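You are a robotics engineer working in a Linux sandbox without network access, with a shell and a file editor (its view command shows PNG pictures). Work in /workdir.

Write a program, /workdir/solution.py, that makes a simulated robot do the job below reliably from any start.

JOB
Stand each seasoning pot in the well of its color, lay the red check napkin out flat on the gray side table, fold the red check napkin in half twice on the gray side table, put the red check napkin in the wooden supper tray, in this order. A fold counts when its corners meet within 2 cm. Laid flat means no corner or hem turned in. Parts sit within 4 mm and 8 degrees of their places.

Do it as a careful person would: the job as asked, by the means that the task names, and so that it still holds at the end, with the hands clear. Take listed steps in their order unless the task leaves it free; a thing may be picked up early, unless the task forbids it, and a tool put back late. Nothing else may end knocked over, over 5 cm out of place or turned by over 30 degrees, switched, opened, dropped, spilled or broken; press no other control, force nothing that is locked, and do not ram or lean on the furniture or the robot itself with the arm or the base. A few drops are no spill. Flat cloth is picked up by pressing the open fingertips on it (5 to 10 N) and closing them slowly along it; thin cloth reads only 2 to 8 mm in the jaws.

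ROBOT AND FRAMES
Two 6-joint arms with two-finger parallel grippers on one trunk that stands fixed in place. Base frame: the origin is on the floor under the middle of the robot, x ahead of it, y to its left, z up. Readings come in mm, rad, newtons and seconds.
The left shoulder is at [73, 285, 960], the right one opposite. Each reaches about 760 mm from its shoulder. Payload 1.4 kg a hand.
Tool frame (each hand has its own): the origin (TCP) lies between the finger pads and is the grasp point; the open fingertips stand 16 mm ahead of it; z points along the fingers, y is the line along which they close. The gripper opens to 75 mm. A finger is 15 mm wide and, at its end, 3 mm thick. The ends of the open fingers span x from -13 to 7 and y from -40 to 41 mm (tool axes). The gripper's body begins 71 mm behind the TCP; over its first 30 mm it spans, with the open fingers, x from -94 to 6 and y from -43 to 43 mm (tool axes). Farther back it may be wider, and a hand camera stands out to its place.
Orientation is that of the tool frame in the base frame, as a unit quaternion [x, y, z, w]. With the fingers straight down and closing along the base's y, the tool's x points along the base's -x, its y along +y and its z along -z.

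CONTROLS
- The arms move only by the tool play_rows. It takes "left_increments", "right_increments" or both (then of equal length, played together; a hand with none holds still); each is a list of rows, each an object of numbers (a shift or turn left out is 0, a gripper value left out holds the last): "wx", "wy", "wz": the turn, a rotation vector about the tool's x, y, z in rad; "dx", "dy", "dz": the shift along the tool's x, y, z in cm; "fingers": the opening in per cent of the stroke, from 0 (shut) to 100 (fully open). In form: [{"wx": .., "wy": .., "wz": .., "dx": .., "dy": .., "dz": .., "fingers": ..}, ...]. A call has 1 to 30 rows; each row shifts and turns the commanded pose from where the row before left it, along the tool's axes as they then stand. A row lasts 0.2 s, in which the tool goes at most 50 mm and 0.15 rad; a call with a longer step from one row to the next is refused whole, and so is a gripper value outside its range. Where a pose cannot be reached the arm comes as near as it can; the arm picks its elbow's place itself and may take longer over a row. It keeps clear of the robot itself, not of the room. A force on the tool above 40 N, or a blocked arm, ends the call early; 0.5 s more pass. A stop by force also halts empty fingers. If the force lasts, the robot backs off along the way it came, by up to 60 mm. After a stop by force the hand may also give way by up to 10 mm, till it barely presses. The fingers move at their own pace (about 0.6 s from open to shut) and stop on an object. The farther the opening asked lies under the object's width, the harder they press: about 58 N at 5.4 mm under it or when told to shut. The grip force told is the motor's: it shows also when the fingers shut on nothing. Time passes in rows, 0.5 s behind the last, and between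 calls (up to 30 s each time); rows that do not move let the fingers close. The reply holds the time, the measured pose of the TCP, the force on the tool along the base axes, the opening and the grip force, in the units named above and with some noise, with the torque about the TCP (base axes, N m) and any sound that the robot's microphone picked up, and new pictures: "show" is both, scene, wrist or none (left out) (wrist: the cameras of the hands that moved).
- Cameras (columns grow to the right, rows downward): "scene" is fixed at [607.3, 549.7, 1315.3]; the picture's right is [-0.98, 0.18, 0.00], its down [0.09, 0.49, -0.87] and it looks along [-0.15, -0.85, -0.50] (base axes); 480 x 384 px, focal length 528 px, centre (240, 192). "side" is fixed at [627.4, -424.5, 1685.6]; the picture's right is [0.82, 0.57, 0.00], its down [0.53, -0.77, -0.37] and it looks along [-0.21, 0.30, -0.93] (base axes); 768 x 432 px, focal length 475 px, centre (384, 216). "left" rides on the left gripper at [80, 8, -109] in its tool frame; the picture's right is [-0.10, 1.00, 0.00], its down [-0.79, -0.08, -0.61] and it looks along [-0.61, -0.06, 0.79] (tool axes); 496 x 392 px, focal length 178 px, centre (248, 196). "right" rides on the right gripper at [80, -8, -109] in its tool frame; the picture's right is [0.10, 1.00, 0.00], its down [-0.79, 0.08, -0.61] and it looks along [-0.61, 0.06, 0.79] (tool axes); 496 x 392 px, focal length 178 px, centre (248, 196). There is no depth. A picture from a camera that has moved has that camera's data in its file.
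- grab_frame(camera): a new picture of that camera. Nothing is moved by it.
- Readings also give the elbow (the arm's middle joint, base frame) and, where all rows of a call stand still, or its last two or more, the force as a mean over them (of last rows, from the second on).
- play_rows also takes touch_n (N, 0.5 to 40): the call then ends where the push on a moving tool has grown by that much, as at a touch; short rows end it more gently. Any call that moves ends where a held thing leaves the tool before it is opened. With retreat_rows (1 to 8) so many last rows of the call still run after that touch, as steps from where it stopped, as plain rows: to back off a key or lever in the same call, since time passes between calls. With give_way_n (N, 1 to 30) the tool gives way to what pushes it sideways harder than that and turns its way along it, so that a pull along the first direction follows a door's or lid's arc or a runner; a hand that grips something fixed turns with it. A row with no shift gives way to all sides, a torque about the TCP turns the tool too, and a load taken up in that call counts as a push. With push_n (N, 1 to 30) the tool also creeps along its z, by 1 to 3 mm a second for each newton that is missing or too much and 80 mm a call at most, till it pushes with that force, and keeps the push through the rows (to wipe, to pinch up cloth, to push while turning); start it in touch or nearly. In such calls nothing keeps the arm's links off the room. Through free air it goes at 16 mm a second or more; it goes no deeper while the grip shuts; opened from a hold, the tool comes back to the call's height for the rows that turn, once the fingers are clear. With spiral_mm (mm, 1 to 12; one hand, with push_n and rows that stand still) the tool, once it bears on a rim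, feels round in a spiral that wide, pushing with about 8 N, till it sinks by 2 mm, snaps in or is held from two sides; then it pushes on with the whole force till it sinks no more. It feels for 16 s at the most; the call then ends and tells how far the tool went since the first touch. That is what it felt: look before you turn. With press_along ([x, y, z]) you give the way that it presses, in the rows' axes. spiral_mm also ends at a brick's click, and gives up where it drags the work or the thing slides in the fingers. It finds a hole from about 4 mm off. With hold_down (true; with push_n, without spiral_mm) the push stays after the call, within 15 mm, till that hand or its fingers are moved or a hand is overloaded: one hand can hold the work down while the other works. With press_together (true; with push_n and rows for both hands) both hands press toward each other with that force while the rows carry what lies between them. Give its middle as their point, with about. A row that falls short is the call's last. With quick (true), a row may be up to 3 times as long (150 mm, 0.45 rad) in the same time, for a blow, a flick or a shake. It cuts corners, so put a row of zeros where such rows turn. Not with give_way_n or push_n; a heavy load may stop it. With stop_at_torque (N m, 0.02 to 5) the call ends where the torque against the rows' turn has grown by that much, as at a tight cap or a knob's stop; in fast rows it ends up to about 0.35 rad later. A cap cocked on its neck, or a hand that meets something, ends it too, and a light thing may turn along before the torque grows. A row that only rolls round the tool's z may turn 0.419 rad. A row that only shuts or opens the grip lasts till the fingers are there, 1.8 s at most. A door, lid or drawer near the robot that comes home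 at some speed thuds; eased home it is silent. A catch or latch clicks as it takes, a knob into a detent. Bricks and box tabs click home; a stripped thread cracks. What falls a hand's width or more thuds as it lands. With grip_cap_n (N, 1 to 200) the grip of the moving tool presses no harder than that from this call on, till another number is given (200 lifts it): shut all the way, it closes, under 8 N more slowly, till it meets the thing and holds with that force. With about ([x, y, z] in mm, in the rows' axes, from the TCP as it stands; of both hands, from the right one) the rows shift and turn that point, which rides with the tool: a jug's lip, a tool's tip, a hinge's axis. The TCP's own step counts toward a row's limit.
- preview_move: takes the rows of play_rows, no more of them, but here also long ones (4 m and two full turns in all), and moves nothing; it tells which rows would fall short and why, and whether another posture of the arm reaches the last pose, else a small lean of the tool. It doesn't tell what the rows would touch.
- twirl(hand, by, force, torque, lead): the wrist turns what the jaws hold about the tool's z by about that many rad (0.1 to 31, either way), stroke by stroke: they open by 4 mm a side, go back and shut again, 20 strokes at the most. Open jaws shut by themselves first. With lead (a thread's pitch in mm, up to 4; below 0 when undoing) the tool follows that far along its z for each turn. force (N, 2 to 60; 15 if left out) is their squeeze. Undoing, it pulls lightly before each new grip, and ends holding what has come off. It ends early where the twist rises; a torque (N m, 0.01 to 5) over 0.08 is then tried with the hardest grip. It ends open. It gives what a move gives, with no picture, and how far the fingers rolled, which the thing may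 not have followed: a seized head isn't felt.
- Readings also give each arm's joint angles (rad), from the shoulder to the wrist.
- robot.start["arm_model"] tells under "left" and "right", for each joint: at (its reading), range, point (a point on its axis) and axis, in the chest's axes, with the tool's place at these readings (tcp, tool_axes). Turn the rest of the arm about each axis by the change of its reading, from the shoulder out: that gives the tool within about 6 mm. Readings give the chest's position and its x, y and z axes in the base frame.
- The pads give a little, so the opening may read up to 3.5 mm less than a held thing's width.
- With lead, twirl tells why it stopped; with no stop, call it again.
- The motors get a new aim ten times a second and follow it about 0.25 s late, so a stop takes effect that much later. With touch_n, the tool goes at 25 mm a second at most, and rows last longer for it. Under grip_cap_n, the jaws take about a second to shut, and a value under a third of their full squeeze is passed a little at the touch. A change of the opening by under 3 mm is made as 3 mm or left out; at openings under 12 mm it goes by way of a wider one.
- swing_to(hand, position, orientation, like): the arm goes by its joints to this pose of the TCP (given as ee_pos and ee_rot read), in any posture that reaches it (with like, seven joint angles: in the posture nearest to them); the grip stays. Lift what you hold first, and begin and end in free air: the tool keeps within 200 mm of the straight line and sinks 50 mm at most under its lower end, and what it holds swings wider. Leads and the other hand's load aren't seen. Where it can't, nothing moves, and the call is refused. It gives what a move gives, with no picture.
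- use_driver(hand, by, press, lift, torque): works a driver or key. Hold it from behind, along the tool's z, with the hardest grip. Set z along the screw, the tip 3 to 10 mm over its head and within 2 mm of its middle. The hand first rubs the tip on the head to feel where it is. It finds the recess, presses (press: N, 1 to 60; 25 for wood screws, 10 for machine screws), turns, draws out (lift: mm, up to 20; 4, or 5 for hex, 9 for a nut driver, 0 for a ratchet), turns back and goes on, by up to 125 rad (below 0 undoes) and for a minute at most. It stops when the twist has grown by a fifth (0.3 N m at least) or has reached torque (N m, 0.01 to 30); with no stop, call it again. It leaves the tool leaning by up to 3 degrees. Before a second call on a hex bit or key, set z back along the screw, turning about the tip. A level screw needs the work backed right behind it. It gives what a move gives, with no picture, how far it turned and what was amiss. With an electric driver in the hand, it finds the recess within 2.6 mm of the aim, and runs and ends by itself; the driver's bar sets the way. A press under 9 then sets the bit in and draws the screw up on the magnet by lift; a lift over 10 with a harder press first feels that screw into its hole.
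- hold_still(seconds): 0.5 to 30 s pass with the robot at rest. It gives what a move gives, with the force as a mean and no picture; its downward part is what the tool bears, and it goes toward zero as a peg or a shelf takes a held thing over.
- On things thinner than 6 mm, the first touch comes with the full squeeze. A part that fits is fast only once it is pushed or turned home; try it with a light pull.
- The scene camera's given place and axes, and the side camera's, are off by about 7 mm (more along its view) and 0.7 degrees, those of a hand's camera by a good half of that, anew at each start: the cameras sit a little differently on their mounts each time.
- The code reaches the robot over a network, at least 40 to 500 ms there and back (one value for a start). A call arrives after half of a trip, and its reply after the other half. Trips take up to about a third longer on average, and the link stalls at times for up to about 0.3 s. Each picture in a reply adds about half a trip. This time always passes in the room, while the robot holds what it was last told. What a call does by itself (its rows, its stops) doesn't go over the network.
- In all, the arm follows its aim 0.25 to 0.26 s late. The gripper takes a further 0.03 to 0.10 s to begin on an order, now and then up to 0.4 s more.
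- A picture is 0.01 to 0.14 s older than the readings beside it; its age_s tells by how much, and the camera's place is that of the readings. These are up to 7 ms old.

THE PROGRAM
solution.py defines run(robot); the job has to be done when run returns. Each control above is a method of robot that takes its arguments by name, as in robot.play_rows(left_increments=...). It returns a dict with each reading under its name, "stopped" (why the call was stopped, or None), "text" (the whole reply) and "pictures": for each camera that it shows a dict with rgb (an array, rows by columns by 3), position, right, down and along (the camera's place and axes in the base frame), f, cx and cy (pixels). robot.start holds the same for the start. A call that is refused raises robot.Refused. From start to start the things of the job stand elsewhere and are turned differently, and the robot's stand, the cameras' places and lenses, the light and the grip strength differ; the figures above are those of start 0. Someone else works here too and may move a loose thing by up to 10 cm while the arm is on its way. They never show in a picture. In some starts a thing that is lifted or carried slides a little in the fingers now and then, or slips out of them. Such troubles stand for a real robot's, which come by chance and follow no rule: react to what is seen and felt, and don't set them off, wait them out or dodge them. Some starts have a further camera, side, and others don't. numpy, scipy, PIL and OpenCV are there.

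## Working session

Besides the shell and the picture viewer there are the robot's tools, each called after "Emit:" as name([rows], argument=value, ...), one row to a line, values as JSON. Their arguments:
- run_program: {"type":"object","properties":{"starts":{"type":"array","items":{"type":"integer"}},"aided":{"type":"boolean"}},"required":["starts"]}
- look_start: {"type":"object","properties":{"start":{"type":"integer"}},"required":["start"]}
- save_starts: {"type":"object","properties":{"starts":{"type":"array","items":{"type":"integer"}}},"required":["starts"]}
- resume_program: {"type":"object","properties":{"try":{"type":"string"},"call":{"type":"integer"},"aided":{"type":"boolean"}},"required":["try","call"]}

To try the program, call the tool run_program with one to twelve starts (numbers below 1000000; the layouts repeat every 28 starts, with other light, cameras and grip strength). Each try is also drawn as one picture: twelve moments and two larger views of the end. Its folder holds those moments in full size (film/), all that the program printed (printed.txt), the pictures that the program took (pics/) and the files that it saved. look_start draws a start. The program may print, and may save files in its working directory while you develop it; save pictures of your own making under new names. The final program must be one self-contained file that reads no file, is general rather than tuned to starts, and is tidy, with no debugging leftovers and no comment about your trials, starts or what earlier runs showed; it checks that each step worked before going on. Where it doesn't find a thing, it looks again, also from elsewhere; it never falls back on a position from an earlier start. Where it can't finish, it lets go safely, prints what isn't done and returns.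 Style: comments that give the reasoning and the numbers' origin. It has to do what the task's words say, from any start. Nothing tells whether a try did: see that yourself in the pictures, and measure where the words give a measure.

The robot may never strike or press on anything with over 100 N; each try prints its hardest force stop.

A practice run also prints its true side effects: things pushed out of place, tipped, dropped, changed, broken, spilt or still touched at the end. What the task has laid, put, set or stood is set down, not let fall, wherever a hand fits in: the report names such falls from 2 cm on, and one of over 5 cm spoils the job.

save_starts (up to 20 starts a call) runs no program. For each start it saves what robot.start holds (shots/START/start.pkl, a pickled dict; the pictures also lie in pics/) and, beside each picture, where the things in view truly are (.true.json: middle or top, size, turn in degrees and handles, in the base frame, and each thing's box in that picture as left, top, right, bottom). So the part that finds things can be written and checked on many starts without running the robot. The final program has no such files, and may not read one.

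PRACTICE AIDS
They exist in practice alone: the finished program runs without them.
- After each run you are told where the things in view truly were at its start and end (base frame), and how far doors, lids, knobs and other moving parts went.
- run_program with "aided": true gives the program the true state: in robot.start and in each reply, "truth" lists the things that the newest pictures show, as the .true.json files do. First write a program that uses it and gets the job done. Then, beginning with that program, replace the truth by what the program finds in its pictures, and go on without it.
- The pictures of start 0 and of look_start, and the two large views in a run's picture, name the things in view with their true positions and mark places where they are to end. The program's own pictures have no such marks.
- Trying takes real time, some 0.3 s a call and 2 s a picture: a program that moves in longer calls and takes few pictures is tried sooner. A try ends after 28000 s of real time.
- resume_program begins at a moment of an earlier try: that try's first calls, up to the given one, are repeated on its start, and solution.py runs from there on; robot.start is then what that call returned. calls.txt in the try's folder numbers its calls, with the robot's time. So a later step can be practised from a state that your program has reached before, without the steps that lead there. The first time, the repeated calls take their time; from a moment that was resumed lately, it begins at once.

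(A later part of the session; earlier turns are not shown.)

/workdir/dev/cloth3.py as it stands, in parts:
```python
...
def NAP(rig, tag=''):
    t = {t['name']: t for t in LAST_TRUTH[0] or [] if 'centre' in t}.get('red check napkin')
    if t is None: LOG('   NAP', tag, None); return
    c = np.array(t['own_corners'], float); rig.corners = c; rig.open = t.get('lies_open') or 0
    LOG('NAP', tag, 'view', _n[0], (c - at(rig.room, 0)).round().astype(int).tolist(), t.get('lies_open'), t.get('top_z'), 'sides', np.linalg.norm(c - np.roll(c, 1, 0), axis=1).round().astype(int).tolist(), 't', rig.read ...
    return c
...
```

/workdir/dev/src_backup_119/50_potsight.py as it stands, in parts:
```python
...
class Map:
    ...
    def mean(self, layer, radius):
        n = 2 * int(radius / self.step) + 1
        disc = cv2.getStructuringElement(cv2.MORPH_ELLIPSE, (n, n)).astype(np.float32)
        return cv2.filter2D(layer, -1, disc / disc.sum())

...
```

```bash
cd /workdir; cat > dev/t76.py <<'E'
import glob,re,sys,json,numpy as np
np.set_printoptions(precision=0,suppress=True,linewidth=200)
rows=[]
for d in sum([sorted(glob.glob(f'runs/{r}_*')) for r in sys.argv[1:]],[]):
    L=[l for l in open(d+'/log.txt') if re.match('OP|NAP op|   slide|   lag',l)]
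    for i,l in enumerate(L[:-4]):
        if l.startswith('OP slide') and L[i+1].startswith('   slide') and re.match('OP (slide|scoop)',L[i+4]) and L[i-1].startswith('NAP'):
            e0,e1=[np.array(json.loads(re.search(r'\[\[.*?\]\]',m).group(0))) for m in (l,L[i+4])]
            c0,c1=[np.array(json.loads(re.search(r'\[\[.*?\]\]',m).group(0))) for m in (L[i-1],L[i+3])]
            op=float(L[i+3].split(']]')[1].split()[0])
            if abs(e1[:,0]+280).max()<16 and abs(e0[0,0]-e0[1,0])<25 and op>.44:
                far=np.argsort(-c0[:,0])[:2]
                rows.append((e0[:,0].mean(),f"{d[5:8]}_{d[-3:]} {e0[:,0]} -> {e1[:,0]} w {e0[0,1]-e0[1,1]:.0f} far moved {(c1-c0)[far,0]} {re.findall(r'[(]-?[0-9]+, [0-9]+[)]',L[i+1])} {re.sub(r'array|[(), ]+',' ',L[i+2][7:-1])}"))
for r in sorted(rows,key=lambda r:(r[1][:3],r[0])): print(r[1])
E
python3 dev/t76.py 119 123 | cut -c1-170; grep -n "OVERHANG =" dev/src_backup_119/*.py;  grep -n "TABLE_FRONT =" dev/src_backup_119/*.py
```

```text
119_133 [-284. -289.] -> [-282. -283.] w 101 far moved [0 0] ['(-83, 25)', '(-61, 30)'] [  [-1.7 1.7 3.4]   [-0.5 -0.3 -2. ] ]
119_129 [-287. -284.] -> [-283. -271.] w 114 far moved [0 1] ['(-88, 20)', '(-41, 30)'] [  [-0.1 1.7 3.1]   [-0.4 0.4 -2. ] ]
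119_129 [-288. -282.] -> [-283. -273.] w 114 far moved [0 0] ['(-87, 20)', '(-39, 30)'] [  [0.2 1.1 3.3]   [-1.5 0.4 -1.7] ]
119_133 [-282. -288.] -> [-283. -286.] w 101 far moved [0 0] ['(-84, 25)', '(-62, 30)'] [  [0.1 0.1 2.7]   [-0.6 0.7 -2.1] ]
119_126 [-268. -273.] -> [-278. -280.] w 103 far moved [-7 -7] ['(-82, 25)', '(-60, 30)'] [  [0.6 1.8 2.2]   [ 0.3 -0.1 1.2] ]
119_131 [-265. -269.] -> [-276. -277.] w 249 far moved [-4  0] ['(-91, 12)', '(89, 12)'] [  [-1.1 2.1 3.4]   [-0.9 0.5 2.2] ]
119_129 [-247. -269.] -> [-277. -276.] w 105 far moved [-22 -21] ['(-103, 20)', '(-55, 30)'] [  [1.2 0.3 3.3]   [ 0.2 -0.3 -2.3] ]
119_131 [-263. -246.] -> [-274. -275.] w 252 far moved [-30  -9] ['(-86, 12)', '(94, 12)'] [  [-0.4 -0.8 2.6]   [ 1.2 -0.7 1.8] ]
119_126 [-251. -257.] -> [-274. -274.] w 93 far moved [-21 -21] ['(-90, 28)', '(-42, 30)'] [  [-0.2 0.3 2.5]   [ 0.9 -0.5 0.9] ]
119_131 [-250. -255.] -> [-278. -275.] w 97 far moved [-22 -22] ['(-91, 28)', '(-44, 30)'] [  [0.2 0.7 2.8]   [ 0.3 -0.2 -0.5] ]
119_130 [-248. -255.] -> [-279. -277.] w 103 far moved [-20 -17] ['(-82, 25)', '(-44, 30)'] [  [0.2 0.2 3. ]   [ 0.6 -0.5 -0.3] ]
119_131 [-255. -243.] -> [-279. -275.] w 253 far moved [-30 -20] ['(-86, 12)', '(94, 12)'] [  [0.4 1.2 2.5]   [-0.4 0.7 2. ] ]
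119_126 [-249. -247.] -> [-274. -275.] w 248 far moved [-25 -26] ['(-89, 12)', '(91, 12)'] [  [-0.6 0.9 2.9]   [1.9 0.7 2.6] ]
119_127 [-246. -250.] -> [-276. -276.] w 102 far moved [-27 -26] ['(-91, 28)', '(-44, 30)'] [  [-0. -0.5 2.5]   [-0.1 -0.1 -1.8] ]
119_128 [-246. -249.] -> [-280. -275.] w 102 far moved [-20 -20] ['(-81, 25)', '(-74, 30)'] [  [0.5 1. 1.9]   [1.4 0.8 2.1] ]
119_133 [-241. -253.] -> [-284. -285.] w 98 far moved [-24 -22] ['(-93, 20)', '(-45, 30)'] [  [ 0.6 -0.3 2.9]   [-0.2 -0.6 -2.4] ]
119_125 [-244. -248.] -> [-274. -276.] w 252 far moved [-31 -26] ['(-91, 12)', '(89, 12)'] [  [-0.2 1.1 3.7]   [2.1 0.9 1.2] ]
119_125 [-240. -251.] -> [-278. -277.] w 104 far moved [-28 -28] ['(-85, 25)', '(-63, 30)'] [  [0.8 0.1 4.4]   [ 0.2 -1.3 -1.8] ]
119_125 [-245. -243.] -> [-276. -277.] w 250 far moved [-33 -31] ['(-90, 12)', '(90, 12)'] [  [-0.8 1.7 3.6]   [-0.1 0.6 1.5] ]
119_134 [-238. -247.] -> [-274. -276.] w 241 far moved [-40 -31] ['(-92, 4)', '(88, 12)'] [  [0.3 0.9 2.8]   [-0.2 -0.4 2. ] ]
119_129 [-230. -249.] -> [-280. -277.] w 112 far moved [-35 -35] ['(-96, 20)', '(-49, 30)'] [  [0.8 0.5 3. ]   [ 1.4 0.4 -1.7] ]
119_126 [-246. -232.] -> [-275. -275.] w 249 far moved [-48 -22] ['(-87, 12)', '(93, 12)'] [  [ 0.9 -0.9 2.8]   [ 0.7 -0.8 2.4] ]
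119_128 [-226. -244.] -> [-273. -271.] w 249 far moved [-38  -7] ['(-95, 4)', '(85, 12)'] [  [ 1.2 -0.5 2.6]   [-0.7 -0.4 2.6] ]
119_130 [-244. -221.] -> [-277. -274.] w 246 far moved [-56 -31] ['(-85, 12)', '(95, 12)'] [  [ 0.1 -0.6 3.5]   [ 1.2 -0.1 1.3] ]
119_129 [-221. -242.] -> [-274. -277.] w 242 far moved [-52 -24] ['(-95, 12)', '(85, 12)'] [  [ 0.8 -1. 2.8]   [-0.1 -1.5 1.1] ]
119_134 [-227. -229.] -> [-274. -273.] w 253 far moved [-48 -43] ['(-91, 12)', '(89, 12)'] [  [-0.2 0.9 2.3]   [-1.1 -1. 1.8] ]
119_133 [-215. -238.] -> [-276. -273.] w 249 far moved [-51   5] ['(-95, 12)', '(85, 12)'] [  [ 0.8 -0.9 3.6]   [-0.2 -0.2 1.3] ]
119_125 [-223. -228.] -> [-276. -274.] w 250 far moved [-41 -49] ['(-91, 12)', '(89, 12)'] [  [-0.3 -0.4 4.3]   [ 0.2 -1.6 1. ] ]
119_127 [-218. -227.] -> [-275. -276.] w 253 far moved [-53 -39] ['(-92, 12)', '(88, 12)'] [  [-0. 1.1 2.7]   [1. 0.5 2. ] ]
119_134 [-211. -226.] -> [-279. -277.] w 246 far moved [-65 -40] ['(-95, 12)', '(85, 12)'] [  [-0.2 -0.1 2.1]   [1.1 0.1 2.2] ]
119_134 [-225. -206.] -> [-278. -271.] w 249 far moved [-53 -30] ['(-86, 12)', '(94, 12)'] [  [-0.1 -0. 2.7]   [-0.9 -0.2 1.5] ]
119_124 [-178. -164.] -> [-282. -273.] w 186 far moved [ -99 -111] ['(-86, 20)', '(94, 20)'] [  [0. 0.5 3.3]   [1.9 0.2 0.9] ]
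119_124 [-178. -163.] -> [-276. -274.] w 199 far moved [-104  -90] ['(-86, 12)', '(94, 20)'] [  [ 0.4 -0.5 3.6]   [2.1 0.2 0.2] ]
123_148 [-297. -302.] -> [-288. -276.] w 103 far moved [4 5] ['(-93, 20)', '(-45, 30)'] [  [-0.1 0.8 4.9]   [-1.6 1.8 -1. ] ]
123_143 [-293. -291.] -> [-291. -283.] w 100 far moved [0 0] ['(-79, 25)', '(-57, 30)'] [  [-0.3 0.3 4.2]   [ 0.2 1.4 -1. ] ]
123_143 [-290. -291.] -> [-290. -283.] w 102 far moved [0 0] ['(-91, 28)', '(89, 44)'] [  [-0.7 1.4 5.8]   [-1.3 -0.1 0.6] ]
123_143 [-290. -291.] -> [-291. -283.] w 101 far moved [0 0] ['(-90, 28)', '(90, 44)'] [  [0.7 1.5 5.6]   [-1.1 -0.5 0.3] ]
123_141 [-283. -296.] -> [-282. -295.] w 247 far moved [0 0] ['(-89, 12)', '(91, 12)'] [  [-0.1 0.4 2.6]   [-1.1 0.6 0.1] ]
123_151 [-290. -287.] -> [-290. -287.] w 247 far moved [0 0] ['(-89, 12)', '(91, 12)'] [  [ 0.4 -0.8 3.5]   [1.6 0.7 1.5] ]
123_151 [-290. -287.] -> [-289. -286.] w 247 far moved [0 0] ['(-89, 12)', '(91, 12)'] [  [ 0.2 -0. 2.5]   [1. 1.2 1.4] ]
123_151 [-289. -287.] -> [-289. -279.] w 250 far moved [0 0] ['(-89, 12)', '(91, 12)'] [  [ 1.1 -1.2 3.5]   [-1.1 -0. 1. ] ]
123_151 [-289. -287.] -> [-290. -287.] w 246 far moved [0 0] ['(-89, 12)', '(91, 12)'] [  [ 0.5 -0.3 3.1]   [1.9 0.8 1.5] ]
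123_151 [-290. -286.] -> [-289. -287.] w 253 far moved [0 0] ['(-90, 12)', '(90, 12)'] [  [ 0.5 -0.5 3.2]   [1.9 0.7 1.6] ]
123_151 [-289. -287.] -> [-289. -286.] w 250 far moved [0 0] ['(-90, 12)', '(90, 12)'] [  [-0.3 -0.3 2.9]   [-0.1 -0.1 0.7] ]
123_151 [-289. -287.] -> [-288. -286.] w 247 far moved [0 0] ['(-90, 12)', '(90, 12)'] [  [-0. -0.2 3. ]   [1.1 0.8 1.2] ]
123_143 [-291. -283.] -> [-290. -291.] w 101 far moved [-1  0] ['(-90, 28)', '(90, 44)'] [  [0.2 1.3 5.4]   [-0.6 0.3 0.5] ]
123_143 [-290. -283.] -> [-290. -291.] w 100 far moved [0 0] ['(-90, 28)', '(90, 44)'] [  [0.6 1.6 5.2]   [-0.4 -0.3 0.5] ]
123_151 [-289. -279.] -> [-289. -287.] w 243 far moved [0 0] ['(-89, 12)', '(91, 12)'] [  [ 2.5 -2.1 3.6]   [-2. -1. 1.2] ]
123_143 [-284. -274.] -> [-285. -272.] w 224 far moved [ 0 -3] ['(-92, 12)', '(88, 20)'] [  [ 0.3 -0. 4.2]   [-2. -0.1 0.7] ]
123_145 [-274. -275.] -> [-281. -284.] w 134 far moved [-6 -8] ['(-91, 20)', '(89, 44)'] [  [-0.5 2.3 6.8]   [1.3 1. 3.3] ]
123_149 [-280. -268.] -> [-281. -270.] w 246 far moved [-2 -1] ['(-87, 12)', '(93, 12)'] [  [-1.4 1.1 2.8]   [0. 0. 1.1] ]
123_147 [-281. -266.] -> [-282. -281.] w 217 far moved [ 1 -7] ['(-86, 12)', '(94, 12)'] [  [-0.5 -0.6 3. ]   [ 0.7 -0.7 2.5] ]
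123_146 [-263. -263.] -> [-270. -268.] w 254 far moved [-9 -4] ['(-91, 12)', '(89, 12)'] [  [-0.5 0.6 2.3]   [-1.9 -0.5 1.2] ]
123_143 [-245. -257.] -> [-293. -291.] w 101 far moved [-38 -37] ['(-96, 28)', '(-49, 30)'] [  [ 2.9 -0.9 4.6]   [ 0.3 0. -1.4] ]
123_147 [-249. -243.] -> [-279. -281.] w 247 far moved [-40 -31] ['(-89, 12)', '(91, 12)'] [  [ 0.9 -0.1 2.4]   [3. 1.3 2.2] ]
123_144 [-242. -244.] -> [-282. -281.] w 255 far moved [-42 -37] ['(-90, 4)', '(90, 12)'] [  [0.3 0.5 4.2]   [1. 0.5 2.1] ]
123_143 [-237. -248.] -> [-281. -277.] w 254 far moved [-42 -32] ['(-92, 12)', '(88, 12)'] [  [ 1.4 -0.9 4.1]   [-0.1 -1. 1.5] ]
123_148 [-240. -245.] -> [-280. -279.] w 255 far moved [-41 -37] ['(-92, 4)', '(88, 12)'] [  [-1.3 -0.6 4.4]   [0.5 0.2 1.9] ]
123_151 [-241. -244.] -> [-289. -287.] w 253 far moved [-43 -36] ['(-90, 4)', '(90, 12)'] [  [0.5 1.8 2.3]   [-0.6 0.2 1.7] ]
123_147 [-238. -243.] -> [-281. -266.] w 228 far moved [-42 -32] ['(-91, 12)', '(89, 12)'] [  [-0.7 0.4 3.5]   [-0.6 0. 1.2] ]
123_141 [-242. -227.] -> [-271. -271.] w 254 far moved [-39 -48] ['(-87, 12)', '(93, 12)'] [  [ 0.3 -0.6 3.8]   [ 2.1 -1.3 0.3] ]
123_148 [-231. -237.] -> [-287. -282.] w 101 far moved [-42 -42] ['(-90, 28)', '(-43, 30)'] [  [ 0.8 -1.5 4.7]   [ 0.8 0.7 -1.5] ]
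123_149 [-236. -230.] -> [-280. -268.] w 246 far moved [-39 -42] ['(-88, 12)', '(92, 12)'] [  [ 1.6 -1.5 3.5]   [-0. -0.1 0.9] ]
123_141 [-234. -231.] -> [-279. -280.] w 225 far moved [-49 -39] ['(-89, 12)', '(91, 12)'] [  [ 1. -0.7 3.3]   [2.9 1. 0.1] ]
123_141 [-231. -230.] -> [-280. -277.] w 255 far moved [-49 -45] ['(-90, 12)', '(90, 12)'] [  [0.1 0.6 3.1]   [-1.9 -1.4 0.8] ]
123_141 [-238. -222.] -> [-282. -279.] w 252 far moved [-43 -51] ['(-87, 12)', '(93, 12)'] [  [ 0.2 -0.1 3.4]   [ 0. -1.3 0.6] ]
123_146 [-239. -221.] -> [-270. -270.] w 252 far moved [-41 -11] ['(-86, 12)', '(94, 12)'] [  [2.1 0.4 2.5]   [2. 1.9 1.2] ]
123_148 [-220. -240.] -> [-282. -281.] w 246 far moved [-40 -53] ['(-95, 4)', '(85, 12)'] [  [0.9 0.4 4.8]   [-0.3 0. 1.8] ]
123_150 [-230. -229.] -> [-279. -276.] w 221 far moved [-37 -41] ['(-90, 12)', '(90, 12)'] [  [ 0.5 -0.7 4.1]   [-0.9 -1.1 2.5] ]
123_150 [-227. -231.] -> [-281. -278.] w 221 far moved [-41 -47] ['(-91, 12)', '(89, 12)'] [  [ 1.6 -1.9 4.5]   [ 0.5 -0.1 2.1] ]
123_151 [-234. -223.] -> [-282. -281.] w 252 far moved [-47 -42] ['(-87, 12)', '(93, 12)'] [  [-0.4 0.4 3.2]   [-0.5 -0.8 0.5] ]
123_147 [-223. -231.] -> [-279. -281.] w 246 far moved [-59 -47] ['(-92, 12)', '(88, 12)'] [  [ 1.6 -2.1 3.1]   [-0.6 -0.3 2.2] ]
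123_141 [-222. -228.] -> [-271. -272.] w 254 far moved [-56 -52] ['(-91, 12)', '(89, 12)'] [  [ 0.1 -0.2 4.3]   [ 1.5 -0.8 0.1] ]
123_147 [-222. -227.] -> [-279. -281.] w 244 far moved [-59 -55] ['(-92, 12)', '(88, 12)'] [  [ 0.2 -0.2 3.4]   [ 2.2 -0.3 2.6] ]
123_151 [-224. -224.] -> [-290. -286.] w 252 far moved [-58 -52] ['(-90, 12)', '(90, 12)'] [  [-0. 0.4 2.9]   [-0.3 -0.6 1.6] ]
123_147 [-222. -225.] -> [-279. -279.] w 245 far moved [-59 -52] ['(-91, 12)', '(89, 12)'] [  [-0.1 -0.4 3.1]   [ 0. -0.8 1.9] ]
123_150 [-213. -230.] -> [-280. -281.] w 222 far moved [-48 -40] ['(-95, 12)', '(85, 12)'] [  [-0.3 0.5 4.6]   [-0.6 -0.8 2.9] ]
123_145 [-221. -218.] -> [-277. -277.] w 204 far moved [-55 -51] ['(-89, 12)', '(86, 25)'] [  [-0.1 0.2 5.5]   [ 0.4 -0.4 2.6] ]
123_143 [-227. -204.] -> [-283. -281.] w 244 far moved [-76 -34] ['(-85, 4)', '(95, 12)'] [  [0.1 0.7 4.1]   [1.8 1.3 0.9] ]
dev/src_backup_119/72_scoop.py:6:OVERHANG = 26.0
dev/src_backup_119/70_clothmoves.py:4:TABLE_FRONT = -250.0      # in the room's frame, as are all places below
```

```bash
cd /workdir; cat > dev/t77.py <<'E'
import glob,re,sys,json,numpy as np
np.set_printoptions(precision=0,suppress=True,linewidth=200)
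for d in sum([sorted(glob.glob(f'runs/{r}_*')) for r in sys.argv[1:]],[]):
    L=[l for l in open(d+'/log.txt') if re.match('OP|NAP|   down w',l)]
    for i,l in enumerate(L[:-1]):
        if l.startswith('   down w') and L[i+1].startswith('NAP op'):
            k=max(j for j in range(i) if L[j].startswith('NAP op'))
            c0,c1=[np.array(json.loads(re.search(r'\[\[.*?\]\]',m).group(0)),float) for m in (L[k],L[i+1])]
            dn=np.array(json.loads('[['+l.split('[[')[1]),float)+[-3,0,740]
            near=np.argsort(c0[:,0])[:2]; far=np.argsort(c0[:,0])[2:]
            near=near[np.argsort(-c0[near,1])]; far=far[np.argsort(-c0[far,1])]
            strip=np.ptp(c0[:,1])<80
            o=c1[far].mean(0)*[1,1,0]+[0,0,740]
            if strip:
                near=near[np.argsort(c0[near,2])]; far=far[np.argsort(c0[far,2])]
                print('2',d[5:8],d[-3:],'low',c1[far[0]]-o,c1[far[1]]-o,'up(in,out)',c1[near[1]]-o,c1[near[0]]-o,'held',dn[near[1]]-o,dn[near[0]]-o)
            else: print('1',d[5:8],d[-3:],'L',(c1[near[0]]-c1[far[0]])[:2],c1[[far[0],near[0]],2]-740,'R',(c1[near[1]]-c1[far[1]])[:2],c1[[far[1],near[1]],2]-740,'held',dn[near[0]]-c1[far[0]],dn[near[1]]-c1[far[1]])
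E
python3 dev/t77.py 118 119 123 | sort | cut -c1-190
```

```text
1 118 113 L [-5. -5.] [1. 4.] R [-11.  -6.] [1. 1.] held [-25. -11.  32.] [-29.   2.  28.]
1 118 120 L [-7.  8.] [3. 2.] R [5. 4.] [2. 9.] held [-39.  -6.  31.] [-27.  16.  33.]
1 119 125 L [ 4. -9.] [1. 1.] R [ -5. -12.] [14. 13.] held [-20. -23.  38.] [-21. -12.  14.]
1 119 126 L [ -4. -15.] [ 6. 12.] R [-3. -9.] [12. 19.] held [-30. -16.  22.] [-35.  12.  13.]
1 119 127 L [-4. -3.] [2. 3.] R [-11. -12.] [2. 5.] held [-30. -20.  32.] [-23.  -9.  21.]
1 119 128 L [ 3. -1.] [ 1. 12.] R [-2. -1.] [2. 2.] held [-35. -18.  16.] [-27.  -3.  24.]
1 119 129 L [ -4. -13.] [10. 12.] R [-13.   0.] [1. 3.] held [-23. -25.  25.] [-28.   4.  27.]
1 119 130 L [-20.  -5.] [ 1. 17.] R [ -7. -10.] [8. 9.] held [-34.  -7.  10.] [-23.  -9.  21.]
1 119 131 L [ 3. -1.] [15. 14.] R [-7.  0.] [4. 3.] held [-26.  -5.  17.] [-17.   2.  17.]
1 119 133 L [  3. -15.] [1. 7.] R [-14.  -7.] [ 5. 10.] held [-27. -31.  31.] [-22.  -3.  18.]
1 123 143 L [ -1. -18.] [5. 7.] R [-21.   4.] [ 1. 18.] held [-24. -36.  26.] [-34.   5.   5.]
1 123 146 L [-11. -22.] [ 6. 12.] R [-44.  -6.] [3. 5.] held [-24. -28.  13.] [-59.   6.  15.]
1 123 148 L [  2. -15.] [ 4. 27.] R [-24.  -9.] [4. 1.] held [-39. -21.   3.] [-26.  -4.   2.]
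2 118 113 low [-2.  5.  1.] [ 2. -5.  2.] up(in,out) [ 2. -8.  6.] [-14.   1.   7.] held [-32. -15.  38.] [-34. -15.  36.]
2 118 120 low [ 3. -4.  2.] [-3.  4.  9.] up(in,out) [-29.   0.   9.] [-17.  -5.   7.] held [-46.  -3.  20.] [-41.  -7.  30.]
2 119 125 low [-4.  2. 12.] [ 4. -2. 11.] up(in,out) [-6. -4. 19.] [-19.  -4.  23.] held [-23. -10.  34.] [-32.  -6.  11.]
2 119 127 low [-4.  4.  3.] [ 4. -4.  3.] up(in,out) [  7. -17.   4.] [ -4. -20.  12.] held [-23. -22.  37.] [-26. -25.  32.]
2 119 128 low [0. 0. 1.] [ 0. -0.  2.] up(in,out) [-3. -2.  3.] [-9. -2.  7.] held [-33. -10.  32.] [-34. -14.  32.]
2 119 129 low [2. 4. 1.] [-2. -4.  2.] up(in,out) [ -6. -28.  14.] [-133. -108.   24.] held [-34. -24.  16.] [-131. -108.   24.]
2 119 130 low [-2.  2.  1.] [ 2. -2.  8.] up(in,out) [ -2. -16.   2.] [-107. -150.    6.] held [-27. -22.  36.] [-107. -152.    5.]
2 119 131 low [-1.  2.  3.] [ 1. -2.  2.] up(in,out) [ -8. -20.   7.] [-3. -6. 13.] held [-25. -26.  25.] [-26. -10.  29.]
2 123 146 low [-4. 22.  3.] [  4. -22.   4.] up(in,out) [-34.   9.   2.] [-190. -145.    6.] held [-60.   4.  17.] [-194. -145.    7.]
```

```bash
cd /workdir; grep -n "FOLD_AIM" dev/src_backup_119/*.py runs/119_start125/solution.py runs/118_start113/solution.py | cut -c1-200; cat > dev/t78.py <<'E'
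import glob,re,sys,json,numpy as np
np.set_printoptions(precision=0,suppress=True,linewidth=200)
def parse(l):
    t=[np.array(x.split(),float) for x in re.findall(r'\[([-\d. ]+)\]',l.split('tips')[1].split('[[')[0])]
    return np.array(t),np.array(json.loads('[['+l.split('[[')[1]),float)
for d in sum([sorted(glob.glob(f'runs/{r}_*')) for r in sys.argv[1:]],[]):
    L=[l for l in open(d+'/log.txt') if re.match('OP|NAP|   (down|low|apex|over|shut) w|   far|   close',l)]
    for i,l in enumerate(L[:-1]):
        if l.startswith('   down w') and L[i+1].startswith('NAP op'):
            k=max(j for j in range(i) if L[j].startswith('NAP op'))
            B=L[k:i+2]; g=lambda s:parse([m for m in B if m.startswith('   '+s+' w')][0])
            lo,sh,ap,ov,dn=[g(s) for s in ('low','shut','apex','over','down')]
            c1=np.array(json.loads(re.search(r'\[\[.*?\]\]',B[-1]).group(0)),float)
            far=np.array([np.array(re.search(r'\[(.*)\]',m).group(1).split(),float) for m in B if m.startswith('   far')])
            c0=lo[1]; near=np.argsort(c0[:,0])[:2]; fr=np.argsort(c0[:,0])[2:]; strip=np.ptp(c0[:,1])<80
            f=lambda x:f'{x:4.0f}'
            print('12'[int(strip)],d[5:8],d[-3:],'near-tip y: low',f(c0[near,1].mean()-lo[0][:,1].mean()),'apex',f(ap[1][near,1].mean()-ap[0][:,1].mean()),'down',f(dn[1][near,1].mean()-dn[0][:,1].mean()),
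              '| far true-est',f(ap[1][fr,1].mean()-far[:,1].mean()),f(ap[1][fr,0].mean()-far[:,0].mean()),'| down tip-est',f(dn[0][:,1].mean()-far[:,1].mean()),f(dn[0][:,0].mean()-far[:,0].mean()),'| far moved',(dn[1][fr]-ap[1][fr]).mean(0)[:2],'final',(c1[near].mean(0)-c1[fr].mean(0))[:2], 'near moved',(c1[near].mean(0)-dn[1][near].mean(0))[:2],'far',(c1[fr].mean(0)-dn[1][fr].mean(0))[:2])
E
python3 dev/t78.py 118 119 123 | sort | cut -c1-220
```

```text
dev/src_backup_119/80_fold.py:12:FOLD_AIMS = {1: (2.0, -5.0), 2: (-3.0, 0.0)}
dev/src_backup_119/80_fold.py:42:        aim = at(FOLD_AIMS[1 if self.half_width > 7 else 2], 0)
runs/119_start125/solution.py:2062:FOLD_AIMS = {1: (2.0, -5.0), 2: (-3.0, 0.0)}
runs/119_start125/solution.py:2092:        aim = at(FOLD_AIMS[1 if self.half_width > 7 else 2], 0)
1 118 113 near-tip y: low   -2 apex    0 down   -2 | far true-est    2   -0 | down tip-est    0  -36 | far moved [0. 0.] final [-8. -6.] near moved [16. -1.] far [-2.  0.]
1 118 120 near-tip y: low   -6 apex    4 down    0 | far true-est   -3    4 | down tip-est    1  -35 | far moved [-0. -0.] final [-1.  6.] near moved [29.  1.] far [-2.  0.]
1 119 125 near-tip y: low   -4 apex  -12 down  -12 | far true-est    2   -3 | down tip-est   -5  -33 | far moved [-0.  0.] final [ -0. -10.] near moved [17.  7.] far [ 2. -2.]
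1 119 126 near-tip y: low   -5 apex    0 down    4 | far true-est    0   -3 | down tip-est   -5  -33 | far moved [0. 0.] final [ -4. -12.] near moved [ 26. -10.] far [0. 0.]
1 119 127 near-tip y: low   -2 apex   -7 down   -7 | far true-est    1    4 | down tip-est   -6  -34 | far moved [0. 1.] final [-8. -8.] near moved [16.  7.] far [-2. -0.]
1 119 128 near-tip y: low    0 apex   -0 down   -3 | far true-est    2   -2 | down tip-est   -5  -33 | far moved [-1. -0.] final [ 0. -1.] near moved [28. 10.] far [4. 2.]
1 119 129 near-tip y: low   -2 apex   -7 down   -6 | far true-est    1    3 | down tip-est   -4  -34 | far moved [0. 0.] final [-8. -6.] near moved [14.  4.] far [-4.  0.]
1 119 130 near-tip y: low   -2 apex   -1 down   -3 | far true-est    0    0 | down tip-est   -5  -34 | far moved [-0. -0.] final [-14.  -8.] near moved [12.  0.] far [-2.  0.]
1 119 131 near-tip y: low   -1 apex   -4 down   -4 | far true-est   -6   -1 | down tip-est   -4  -33 | far moved [ 1. -2.] final [-2. -0.] near moved [16.  1.] far [-1.  0.]
1 119 133 near-tip y: low   -8 apex  -18 down  -14 | far true-est   -3    4 | down tip-est   -5  -34 | far moved [0. 0.] final [ -6. -11.] near moved [16.  6.] far [-2.  0.]
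1 123 143 near-tip y: low   -5 apex  -12 down  -14 | far true-est   -1   -0 | down tip-est   -3  -32 | far moved [-2. -1.] final [-11.  -7.] near moved [15.  8.] far [2. 0.]
1 123 146 near-tip y: low   -4 apex   -2 down   -3 | far true-est    4   15 | down tip-est   -5  -33 | far moved [-0.  0.] final [-28. -14.] near moved [11. -3.] far [-2. -0.]
1 123 148 near-tip y: low   -5 apex   -8 down   -6 | far true-est   -1    1 | down tip-est   -4  -33 | far moved [3. 3.] final [-11. -12.] near moved [18.  0.] far [-1.  0.]
2 118 113 near-tip y: low   60 apex   44 down   47 | far true-est   63   -9 | down tip-est   -0  -45 | far moved [ 1. -0.] final [-6. -4.] near moved [24. 12.] far [-1.  0.]
2 118 120 near-tip y: low   66 apex   54 down   61 | far true-est   67    0 | down tip-est    1  -44 | far moved [-0.  0.] final [-23.  -2.] near moved [18.  2.] far [-0.  0.]
2 119 125 near-tip y: low   69 apex   64 down   63 | far true-est   71   -5 | down tip-est    0  -38 | far moved [ 0. -0.] final [-12.  -4.] near moved [12.  4.] far [-2.  1.]
2 119 127 near-tip y: low   71 apex   59 down   60 | far true-est   84   -6 | down tip-est    2  -43 | far moved [-1.  1.] final [  2. -18.] near moved [23.  5.] far [-2.  0.]
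2 119 128 near-tip y: low   65 apex   57 down   61 | far true-est   69   -3 | down tip-est   -0  -37 | far moved [-2.  2.] final [-6. -2.] near moved [24. 10.] far [2. 1.]
2 119 129 near-tip y: low   61 apex    5 down   13 | far true-est   79   -0 | down tip-est    1  -39 | far moved [0. 1.] final [-70. -68.] near moved [10. -2.] far [-4.  0.]
2 119 130 near-tip y: low   68 apex  -10 down  -11 | far true-est   76   -8 | down tip-est    0  -39 | far moved [0. 0.] final [-54. -83.] near moved [10.  4.] far [-2.  0.]
2 119 131 near-tip y: low   55 apex   47 down   51 | far true-est   70   -6 | down tip-est    0  -40 | far moved [0. 0.] final [ -6. -12.] near moved [17.  6.] far [-2.  0.]
2 123 146 near-tip y: low   56 apex  -32 down  -30 | far true-est   66   -0 | down tip-est   25  -62 | far moved [ 0. -1.] final [-112.  -68.] near moved [12.  2.] far [0. 1.]
```

```bash
cd /workdir; for s in 118_start122 123_start150; do echo == $s; sed -n '1,/^CLOTH/p' runs/$s/log.txt | cut -c1-200 | head -32; done; grep -c . runs/123_start150/calls.txt; grep -E 'options' runs/123_start140/log.txt | sed -n '9,14p' | cut -c1-200
```

```text
== 118_start122
survey {'green': [394.0, -277.0], 'red': [323.0, -553.0], 'black': [331.0, -320.0], 'white': [332.0, -487.0]}
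plan green [(0, 0), (0, 0)]
hover green true off [ 2.2  1.5 -2.5] tilt 1 tray [ 3.8 -5.7]
   foot 752.6 [-0.6, 0.1, 0.8]
   foot 747.6 [2.9, -0.6, 5.3]
done green True True 79.8
plan black [(0, 0), (0, 0)]
hover black true off [ 1.2 -0.2 -2.5] tilt 0 tray [ 2.4 -4.9]
   foot 755.8 [0.3, -0.5, 0.0]
   foot 746.7 [0.2, 0.2, 4.1]
done black True True 104.5
plan white [(30, 0), (45, 0)]
hover white true off [ 2.2 -0.5 -4.5] tilt 0 tray [ 3.9 -4.1]
   foot 755.7 [-0.4, -0.1, 0.5]
   foot 748.6 [-1.0, -0.4, 8.1]
done white True True 130.3
plan red [(-90, 48), (0, 48)]
   STOP ['right'] stopped in row 6 (right hand): the held thing left the tool; the commanded pose is now the 145.5
done red True False 149.2
survey {'red': [294.0, -369.0]}
plan red [(0, 8), (90, 8)]
done red False False 178.0
survey {'red': [295.0, -375.0]}
plan red [(0, 8), (90, 8)]
done red False False 206.1
survey {'red': [296.0, -382.0]}
plan red [(0, 8), (90, 8)]
done red False False 235.4
survey {'red': [296.0, -392.0]}
plan red [(0, 8), (90, 8)]
done red False False 263.4
survey {'red': [296.0, -397.0]}
== 123_start150
survey {'green': [393.0, -276.0], 'red': [322.0, -552.0], 'black': [330.0, -319.0], 'white': [331.0, -486.0]}
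plan green [(0, 0), (0, 0)]
hover green true off [ 1.2  0.5 -2.5] tilt 0 tray [ 2.4 -4.3]
   foot 752.5 [-0.4, -0.3, -0.3]
   foot 748.0 [2.9, -1.3, 4.8]
done green True True 78.3
plan black [(0, 0), (0, 0)]
   STOP ['right'] stopped in row 6 (right hand): the held thing left the tool; the commanded pose is now the 90.0
done black True False 92.1
survey {'red': [321.0, -552.0], 'black': [336.0, -445.0], 'white': [331.0, -486.0]}
plan black [(75, 0), (0, 0)]
done black False False 117.1
survey {'red': [322.0, -552.0], 'white': [331.0, -486.0]}
plan white [(30, 0), (0, 0)]
hover white true off [2.2 0.5 0.5] tilt 0 tray [ 1.4 -3.9]
   foot 754.9 [-0.6, -0.5, 0.7]
   foot 745.7 [0.3, -0.6, 0.0]
done white True True 158.9
plan red [(-90, 48), (-15, 48)]
hover red true off [-0.8  2.2  0.5] tilt 0 tray [ 2. -3.]
   foot 755.5 [0.2, -0.1, 1.0]
   foot 745.8 [-0.6, 0.0, 2.4]
done red True True 187.0
survey {}
survey {}
survey {}
survey {}
survey {}
survey {}
CLOTH
928
   options [(691, 'Sc', -90), (677, 'Sc', -90), (625, 'Sc', 90), (617, 'Sc', 179), (617, 'Sc', 179), (605, 'Sc', 90), (600, 'Sc', -89)] best 557 whim 0
   options [(691, 'Sc', -91), (564, 'Sp', -3), (501, 'Sp', -91), (434, 'Sc', 180), (434, 'Sc', -91), (434, 'Sc', 180), (407, 'Sp', -1)] best 556 whim 0
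   options [(618, 'Sc', -170), (612, 'Sc', -170), (597, 'Sc', -77), (580, 'Sc', -77), (574, 'Sc', -78), (438, 'Sp', -77), (424, 'Sp', -170)] best 554 whim 15
   options [(615, 'Sc', -89), (468, 'Sc', -179), (438, 'Sc', -179), (424, 'Sp', -89), (408, 'Sp', 1), (404, 'Sp', 1), (402, 'Sc', -90)] best 457 whim 15
   options [(591, 'Sc', -91), (569, 'Sc', -92), (565, 'Sc', -91), (461, 'Sp', -3), (424, 'Sp', 0), (421, 'Sp', 0), (417, 'Sc', 179)] best 450 whim 30
   options [(678, 'Sc', -163), (674, 'Sc', -163), (480, 'Sp', -163), (476, 'Sp', -163), (391, 'Sc', 107), (387, 'Sc', 106), (377, 'Sc', -164)] best 612 whim 45
```

```bash
cd /workdir; cat src/50_potsight.py; for d in runs/11[0-9]_start* runs/123_start*; do n=$(sed -n '1,/^CLOTH/p' $d/log.txt | grep -c '^done'); f=$(sed -n '1,/^CLOTH/p' $d/log.txt | grep '^done' | grep -c False); [ $n -gt 0 ] && echo -n "${d:5:3}_${d: -3}:$n/$f "; done
```

```text
# --------------------------------------------------------------- seeing pots
COLOURS = ("green", "red", "black", "white")   # of the wells, from the tray's right to its left
# A cap is a dome of this radius and rise, with seven holes in its top. Places of pots are
# those of the dome's base, CAP_HEIGHT above the foot.
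CAP_RADIUS, CAP_RISE, CAP_HEIGHT, HOLE_RING = 15.5, 6.5, 50.5, 4.8


class Map:
    """A picture laid out on a level plane: brightness and chroma (as logs) on a grid in x and y."""

    def __init__(self, view, low, high, z, step):
        self.low, self.step, self.view, self.z = np.array(low[:2], float), step, view, z
        self.xy = np.stack(np.meshgrid(np.arange(low[0], high[0], step), np.arange(low[1], high[1], step),
                                       indexing="ij"), -1)
        uv = view.project(np.concatenate([self.xy, np.full(self.xy.shape[:2] + (1,), z)], -1))
        self.rgb = sample(view.image, uv)
        self.seen = (sample(view.free, uv) > 0.99).astype(np.float32)
        gray = np.median(view.image[view.free > 0].mean(1))
        self.features = np.dstack([np.log(np.maximum(self.rgb.mean(2), 1) / gray), *chroma(self.rgb)])

    def read(self, layer, xy):
        return sample(layer, ((xy - self.low) / self.step + 0.5)[..., ::-1])

    def mean(self, layer, radius):
        n = 2 * int(radius / self.step) + 1
        disc = cv2.getStructuringElement(cv2.MORPH_ELLIPSE, (n, n)).astype(np.float32)
        return cv2.filter2D(layer, -1, disc / disc.sum())

    def lean(self, xy):
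        """How far the line of sight to these points goes sideways for each mm that it rises."""
        return (self.view.camera[0][:2] - xy) / (self.view.camera[0][2] - self.z)

    def open_sides(self, xy, out):
        """Which directions from a cap at xy show the background; the others show the pot's body."""
        lean = self.lean(xy)
        return (lean @ out.T < 0.08 + 0.25 * np.linalg.norm(lean, axis=-1, keepdims=True)).astype(np.float32)

    def dome(self, xy, out):
        """The points, counted from xy, where the outline of a cap there has these normals."""
        lean = self.lean(xy)[..., None, :] * CAP_RISE
        along = (lean * out).sum(-1, keepdims=True)
        return (CAP_RADIUS ** 2 * out + along * lean) / np.hypot(CAP_RADIUS, along)


def circle(count):
    a = np.linspace(0, 2 * np.pi, count, endpoint=False)
    return np.c_[np.cos(a), np.sin(a)]


def stands_out(colour, inside, outside):
    """How far features differ from others in the way that a pot of this colour does."""
    d = inside - outside
    return np.hypot(d[..., 1], d[..., 2]) + {"white": 1.5, "black": -1.0}.get(colour, 0) * d[..., 0]


def pot_coloured(colour, features):
    """The caps measure u = -0.6 (green), 1.0 (red) and 0 (the others); the black one is 0.7
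    darker than the table, the white one 0.6 brighter, but no brighter than that in the shade."""
    bright, u, v = np.moveaxis(features, -1, 0)
    if colour == "green":
        return ramp(u, -0.15, -0.3)
    if colour == "red":
        return ramp(u, 0.5, 0.7) * ramp(v, 0.4, 0.25)
    return ramp(abs(u), 0.16, 0.1) * (ramp(bright, -0.4, -0.2) if colour == "white" else ramp(bright, -0.15, -0.35))


def cap_scores(plane, colour):
    """For each point of a map at cap height: how much it looks like the middle of such a cap
    (0 to 1), and whether that could be told."""
    # The napkin has checks in two of the colours, but none is as large as a cap.
    pure = ramp(plane.mean(pot_coloured(colour, plane.features), 14), 0.5, 0.75 if colour == "black" else 0.85)
    if colour == "black":
        # A shadow may be as dark, but it has neither holes nor a gleam.
        bright = cv2.GaussianBlur(plane.features[..., 0], (0, 0), 0.8 / plane.step)
        speckle = plane.mean((bright - cv2.GaussianBlur(bright, (0, 0), 3 / plane.step)) ** 2, 9)
        pure *= ramp(speckle, 0.02 ** 2, 0.055 ** 2)
    inside, around = plane.mean(plane.features, 11), plane.mean(plane.features, 3)
    out = circle(16)
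    rim = plane.xy[:, :, None] + plane.dome(plane.xy, out) + 6 * out
    weight = plane.open_sides(plane.xy, out) * (plane.read(plane.mean(plane.seen, 3), rim) > 0.9)
    contrast = ramp(stands_out(colour, inside[:, :, None], plane.read(around, rim)), 0.1, 0.35)
    told = (plane.mean(plane.seen, 11) > 0.9) & (weight.sum(2) >= 5)
    return pure * ((contrast * weight).sum(2) / (weight.sum(2) + 1e-6)) ** 2 * told, told


def fit_holes(view, colour, guess):
    """The middle of a black or white cap near `guess` by its seven holes, or None."""
    plane = Map(view, guess - 28, guess + 28, guess[2] + CAP_RISE, 0.5)

    def dots(layer):
        return cv2.GaussianBlur(layer, (0, 0), 1.0) - cv2.GaussianBlur(layer, (0, 0), 3.5)

    grid = np.stack(np.mgrid[-7.5:7.6:0.5, -7.5:7.6:0.5], -1)[:, :, None]
    picture = dots(plane.features[..., 0] * (1 if colour == "black" else -1))
    disc = (np.linalg.norm(grid[:, :, 0], axis=2) < 7.6).astype(np.float32)
    score = 0
    for turn in range(6):
        holes = np.vstack([[0, 0], HOLE_RING * circle(36)[turn::6]])
        pattern = dots(np.exp(-0.5 * ((grid - holes) ** 2).sum(3)).sum(2).astype(np.float32))
        score = np.maximum(score, np.nan_to_num(cv2.matchTemplate(picture, pattern, cv2.TM_CCOEFF_NORMED, mask=disc)))
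    if score.max() < 0.68:   # holes correlate by 0.8 or more, grain and edges by 0.6 at most
        return None
    return at(plane.xy[15:-15, 15:-15][score > 0.9 * score.max()].mean(0), guess[2])


def fit_outline(view, colour, guess):
    """The middle of the cap near `guess` by the side of its outline that stands free, or None."""
    plane = Map(view, guess - 55, guess + 55, guess[2], 1.0)
    score = cap_scores(plane, colour)[0] * (np.linalg.norm(plane.xy - guess[:2], axis=2) < 20)
    if score.max() < 0.45:
        return None
    centre = plane.xy[score > 0.9 * score.max()].mean(0)
    out, radii = circle(48), np.arange(-7, 7.1, 0.5)
    for _ in range(4):
        rim = plane.dome(centre, out)
        rays = centre + rim + radii[:, None, None] * out
        line = plane.read(cv2.GaussianBlur(plane.features, (0, 0), 0.8), rays.swapaxes(0, 1))
        step = stands_out(colour, line[:, :-4], line[:, 4:])
        step = np.maximum(step - 0.5 * step.max(1, keepdims=True), 0) * (step.max(1, keepdims=True) > 0.08)
        use = (plane.open_sides(centre, out) > 0) & (plane.read(plane.seen, rays[:-6]).min(0) > 0.9) & step.any(1)
        if use.sum() < 12:
            return None
        miss = (step @ radii[2:-2])[use] / step[use].sum(1)
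        shift = np.zeros(2)
        for _ in range(5):
            w = 1 / (1 + (miss - out[use] @ shift) ** 2)
            shift = np.linalg.solve(out[use].T @ (out[use] * w[:, None]) + 0.1 * np.eye(2), out[use].T @ (w * miss))
        centre = centre + shift
    return at(centre, guess[2]) if w.mean() > 0.5 else None


def steepness(view, point):
    return unit(view.camera[0] - point)[2]


def fit_cap(view, colour, guess):
    """Gray outlines get lost among shadows, but there the holes show well, unless seen very flatly."""
    by_holes = colour in ("black", "white") and steepness(view, guess) > 0.6
    return (fit_holes if by_holes else fit_outline)(view, colour, guess)


def find_pots(views, tray, colours):
    """Where pots stand on the table: the views have to show a cap at the same place,
    and a close fit in one of them has to bear it out."""
    corners = place(tray, [[-260, WALLS[1], 0], [WALLS[0], 495, 0]])
    planes = [Map(view, corners[0], corners[1], TABLE_Z + CAP_HEIGHT, 2.0) for view in views]
    xy = planes[0].xy
    on_table = (abs((xy - tray[:2]) @ rot_z(tray[2])[:2, :2]) > TRAY_HALF + 8).any(2)
    found = {}
    for colour in colours:
        scores, told = np.array([cap_scores(plane, colour) for plane in planes]).swapaxes(0, 1)
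        near = np.array([cv2.dilate(s, np.ones((5, 5))) for s in scores]) * told
        score = (scores + near).sum(0) / (2 * told.sum(0) + 2) * on_table
        for _ in range(8):
            i = np.unravel_index(score.argmax(), score.shape)
            if score[i] < 0.3:
                break
            guess = at(xy[i], planes[0].z)
            fits = [fit_cap(view, colour, guess) for view, sees in zip(views, told)
                    if sees[i] and steepness(view, guess) > 0.6]
            if any(fit is not None for fit in fits):
                found[colour] = np.median([fit for fit in fits if fit is not None], axis=0)
                break
            score[np.linalg.norm(xy - xy[i], axis=2) < 20] = 0
    return found
118_112:4/0 118_113:4/0 118_114:4/0 118_115:4/0 118_116:5/1 118_117:4/0 118_118:5/1 118_119:4/0 118_120:4/0 118_121:4/0 118_122:12/9 118_123:4/0 119_124:4/0 119_125:4/0 119_126:5/1 119_127:4/0 119_128:4/0 119_129:4/0 119_130:4/0 119_131:4/0 119_132:4/0 119_133:4/0 119_134:4/0 119_137:4/0 123_140:5/1 123_141:4/0 123_142:4/0 123_143:5/1 123_144:4/0 123_145:4/0 123_146:4/0 123_147:4/0 123_148:4/0 123_149:4/0 123_150:5/2 123_151:4/0 
```

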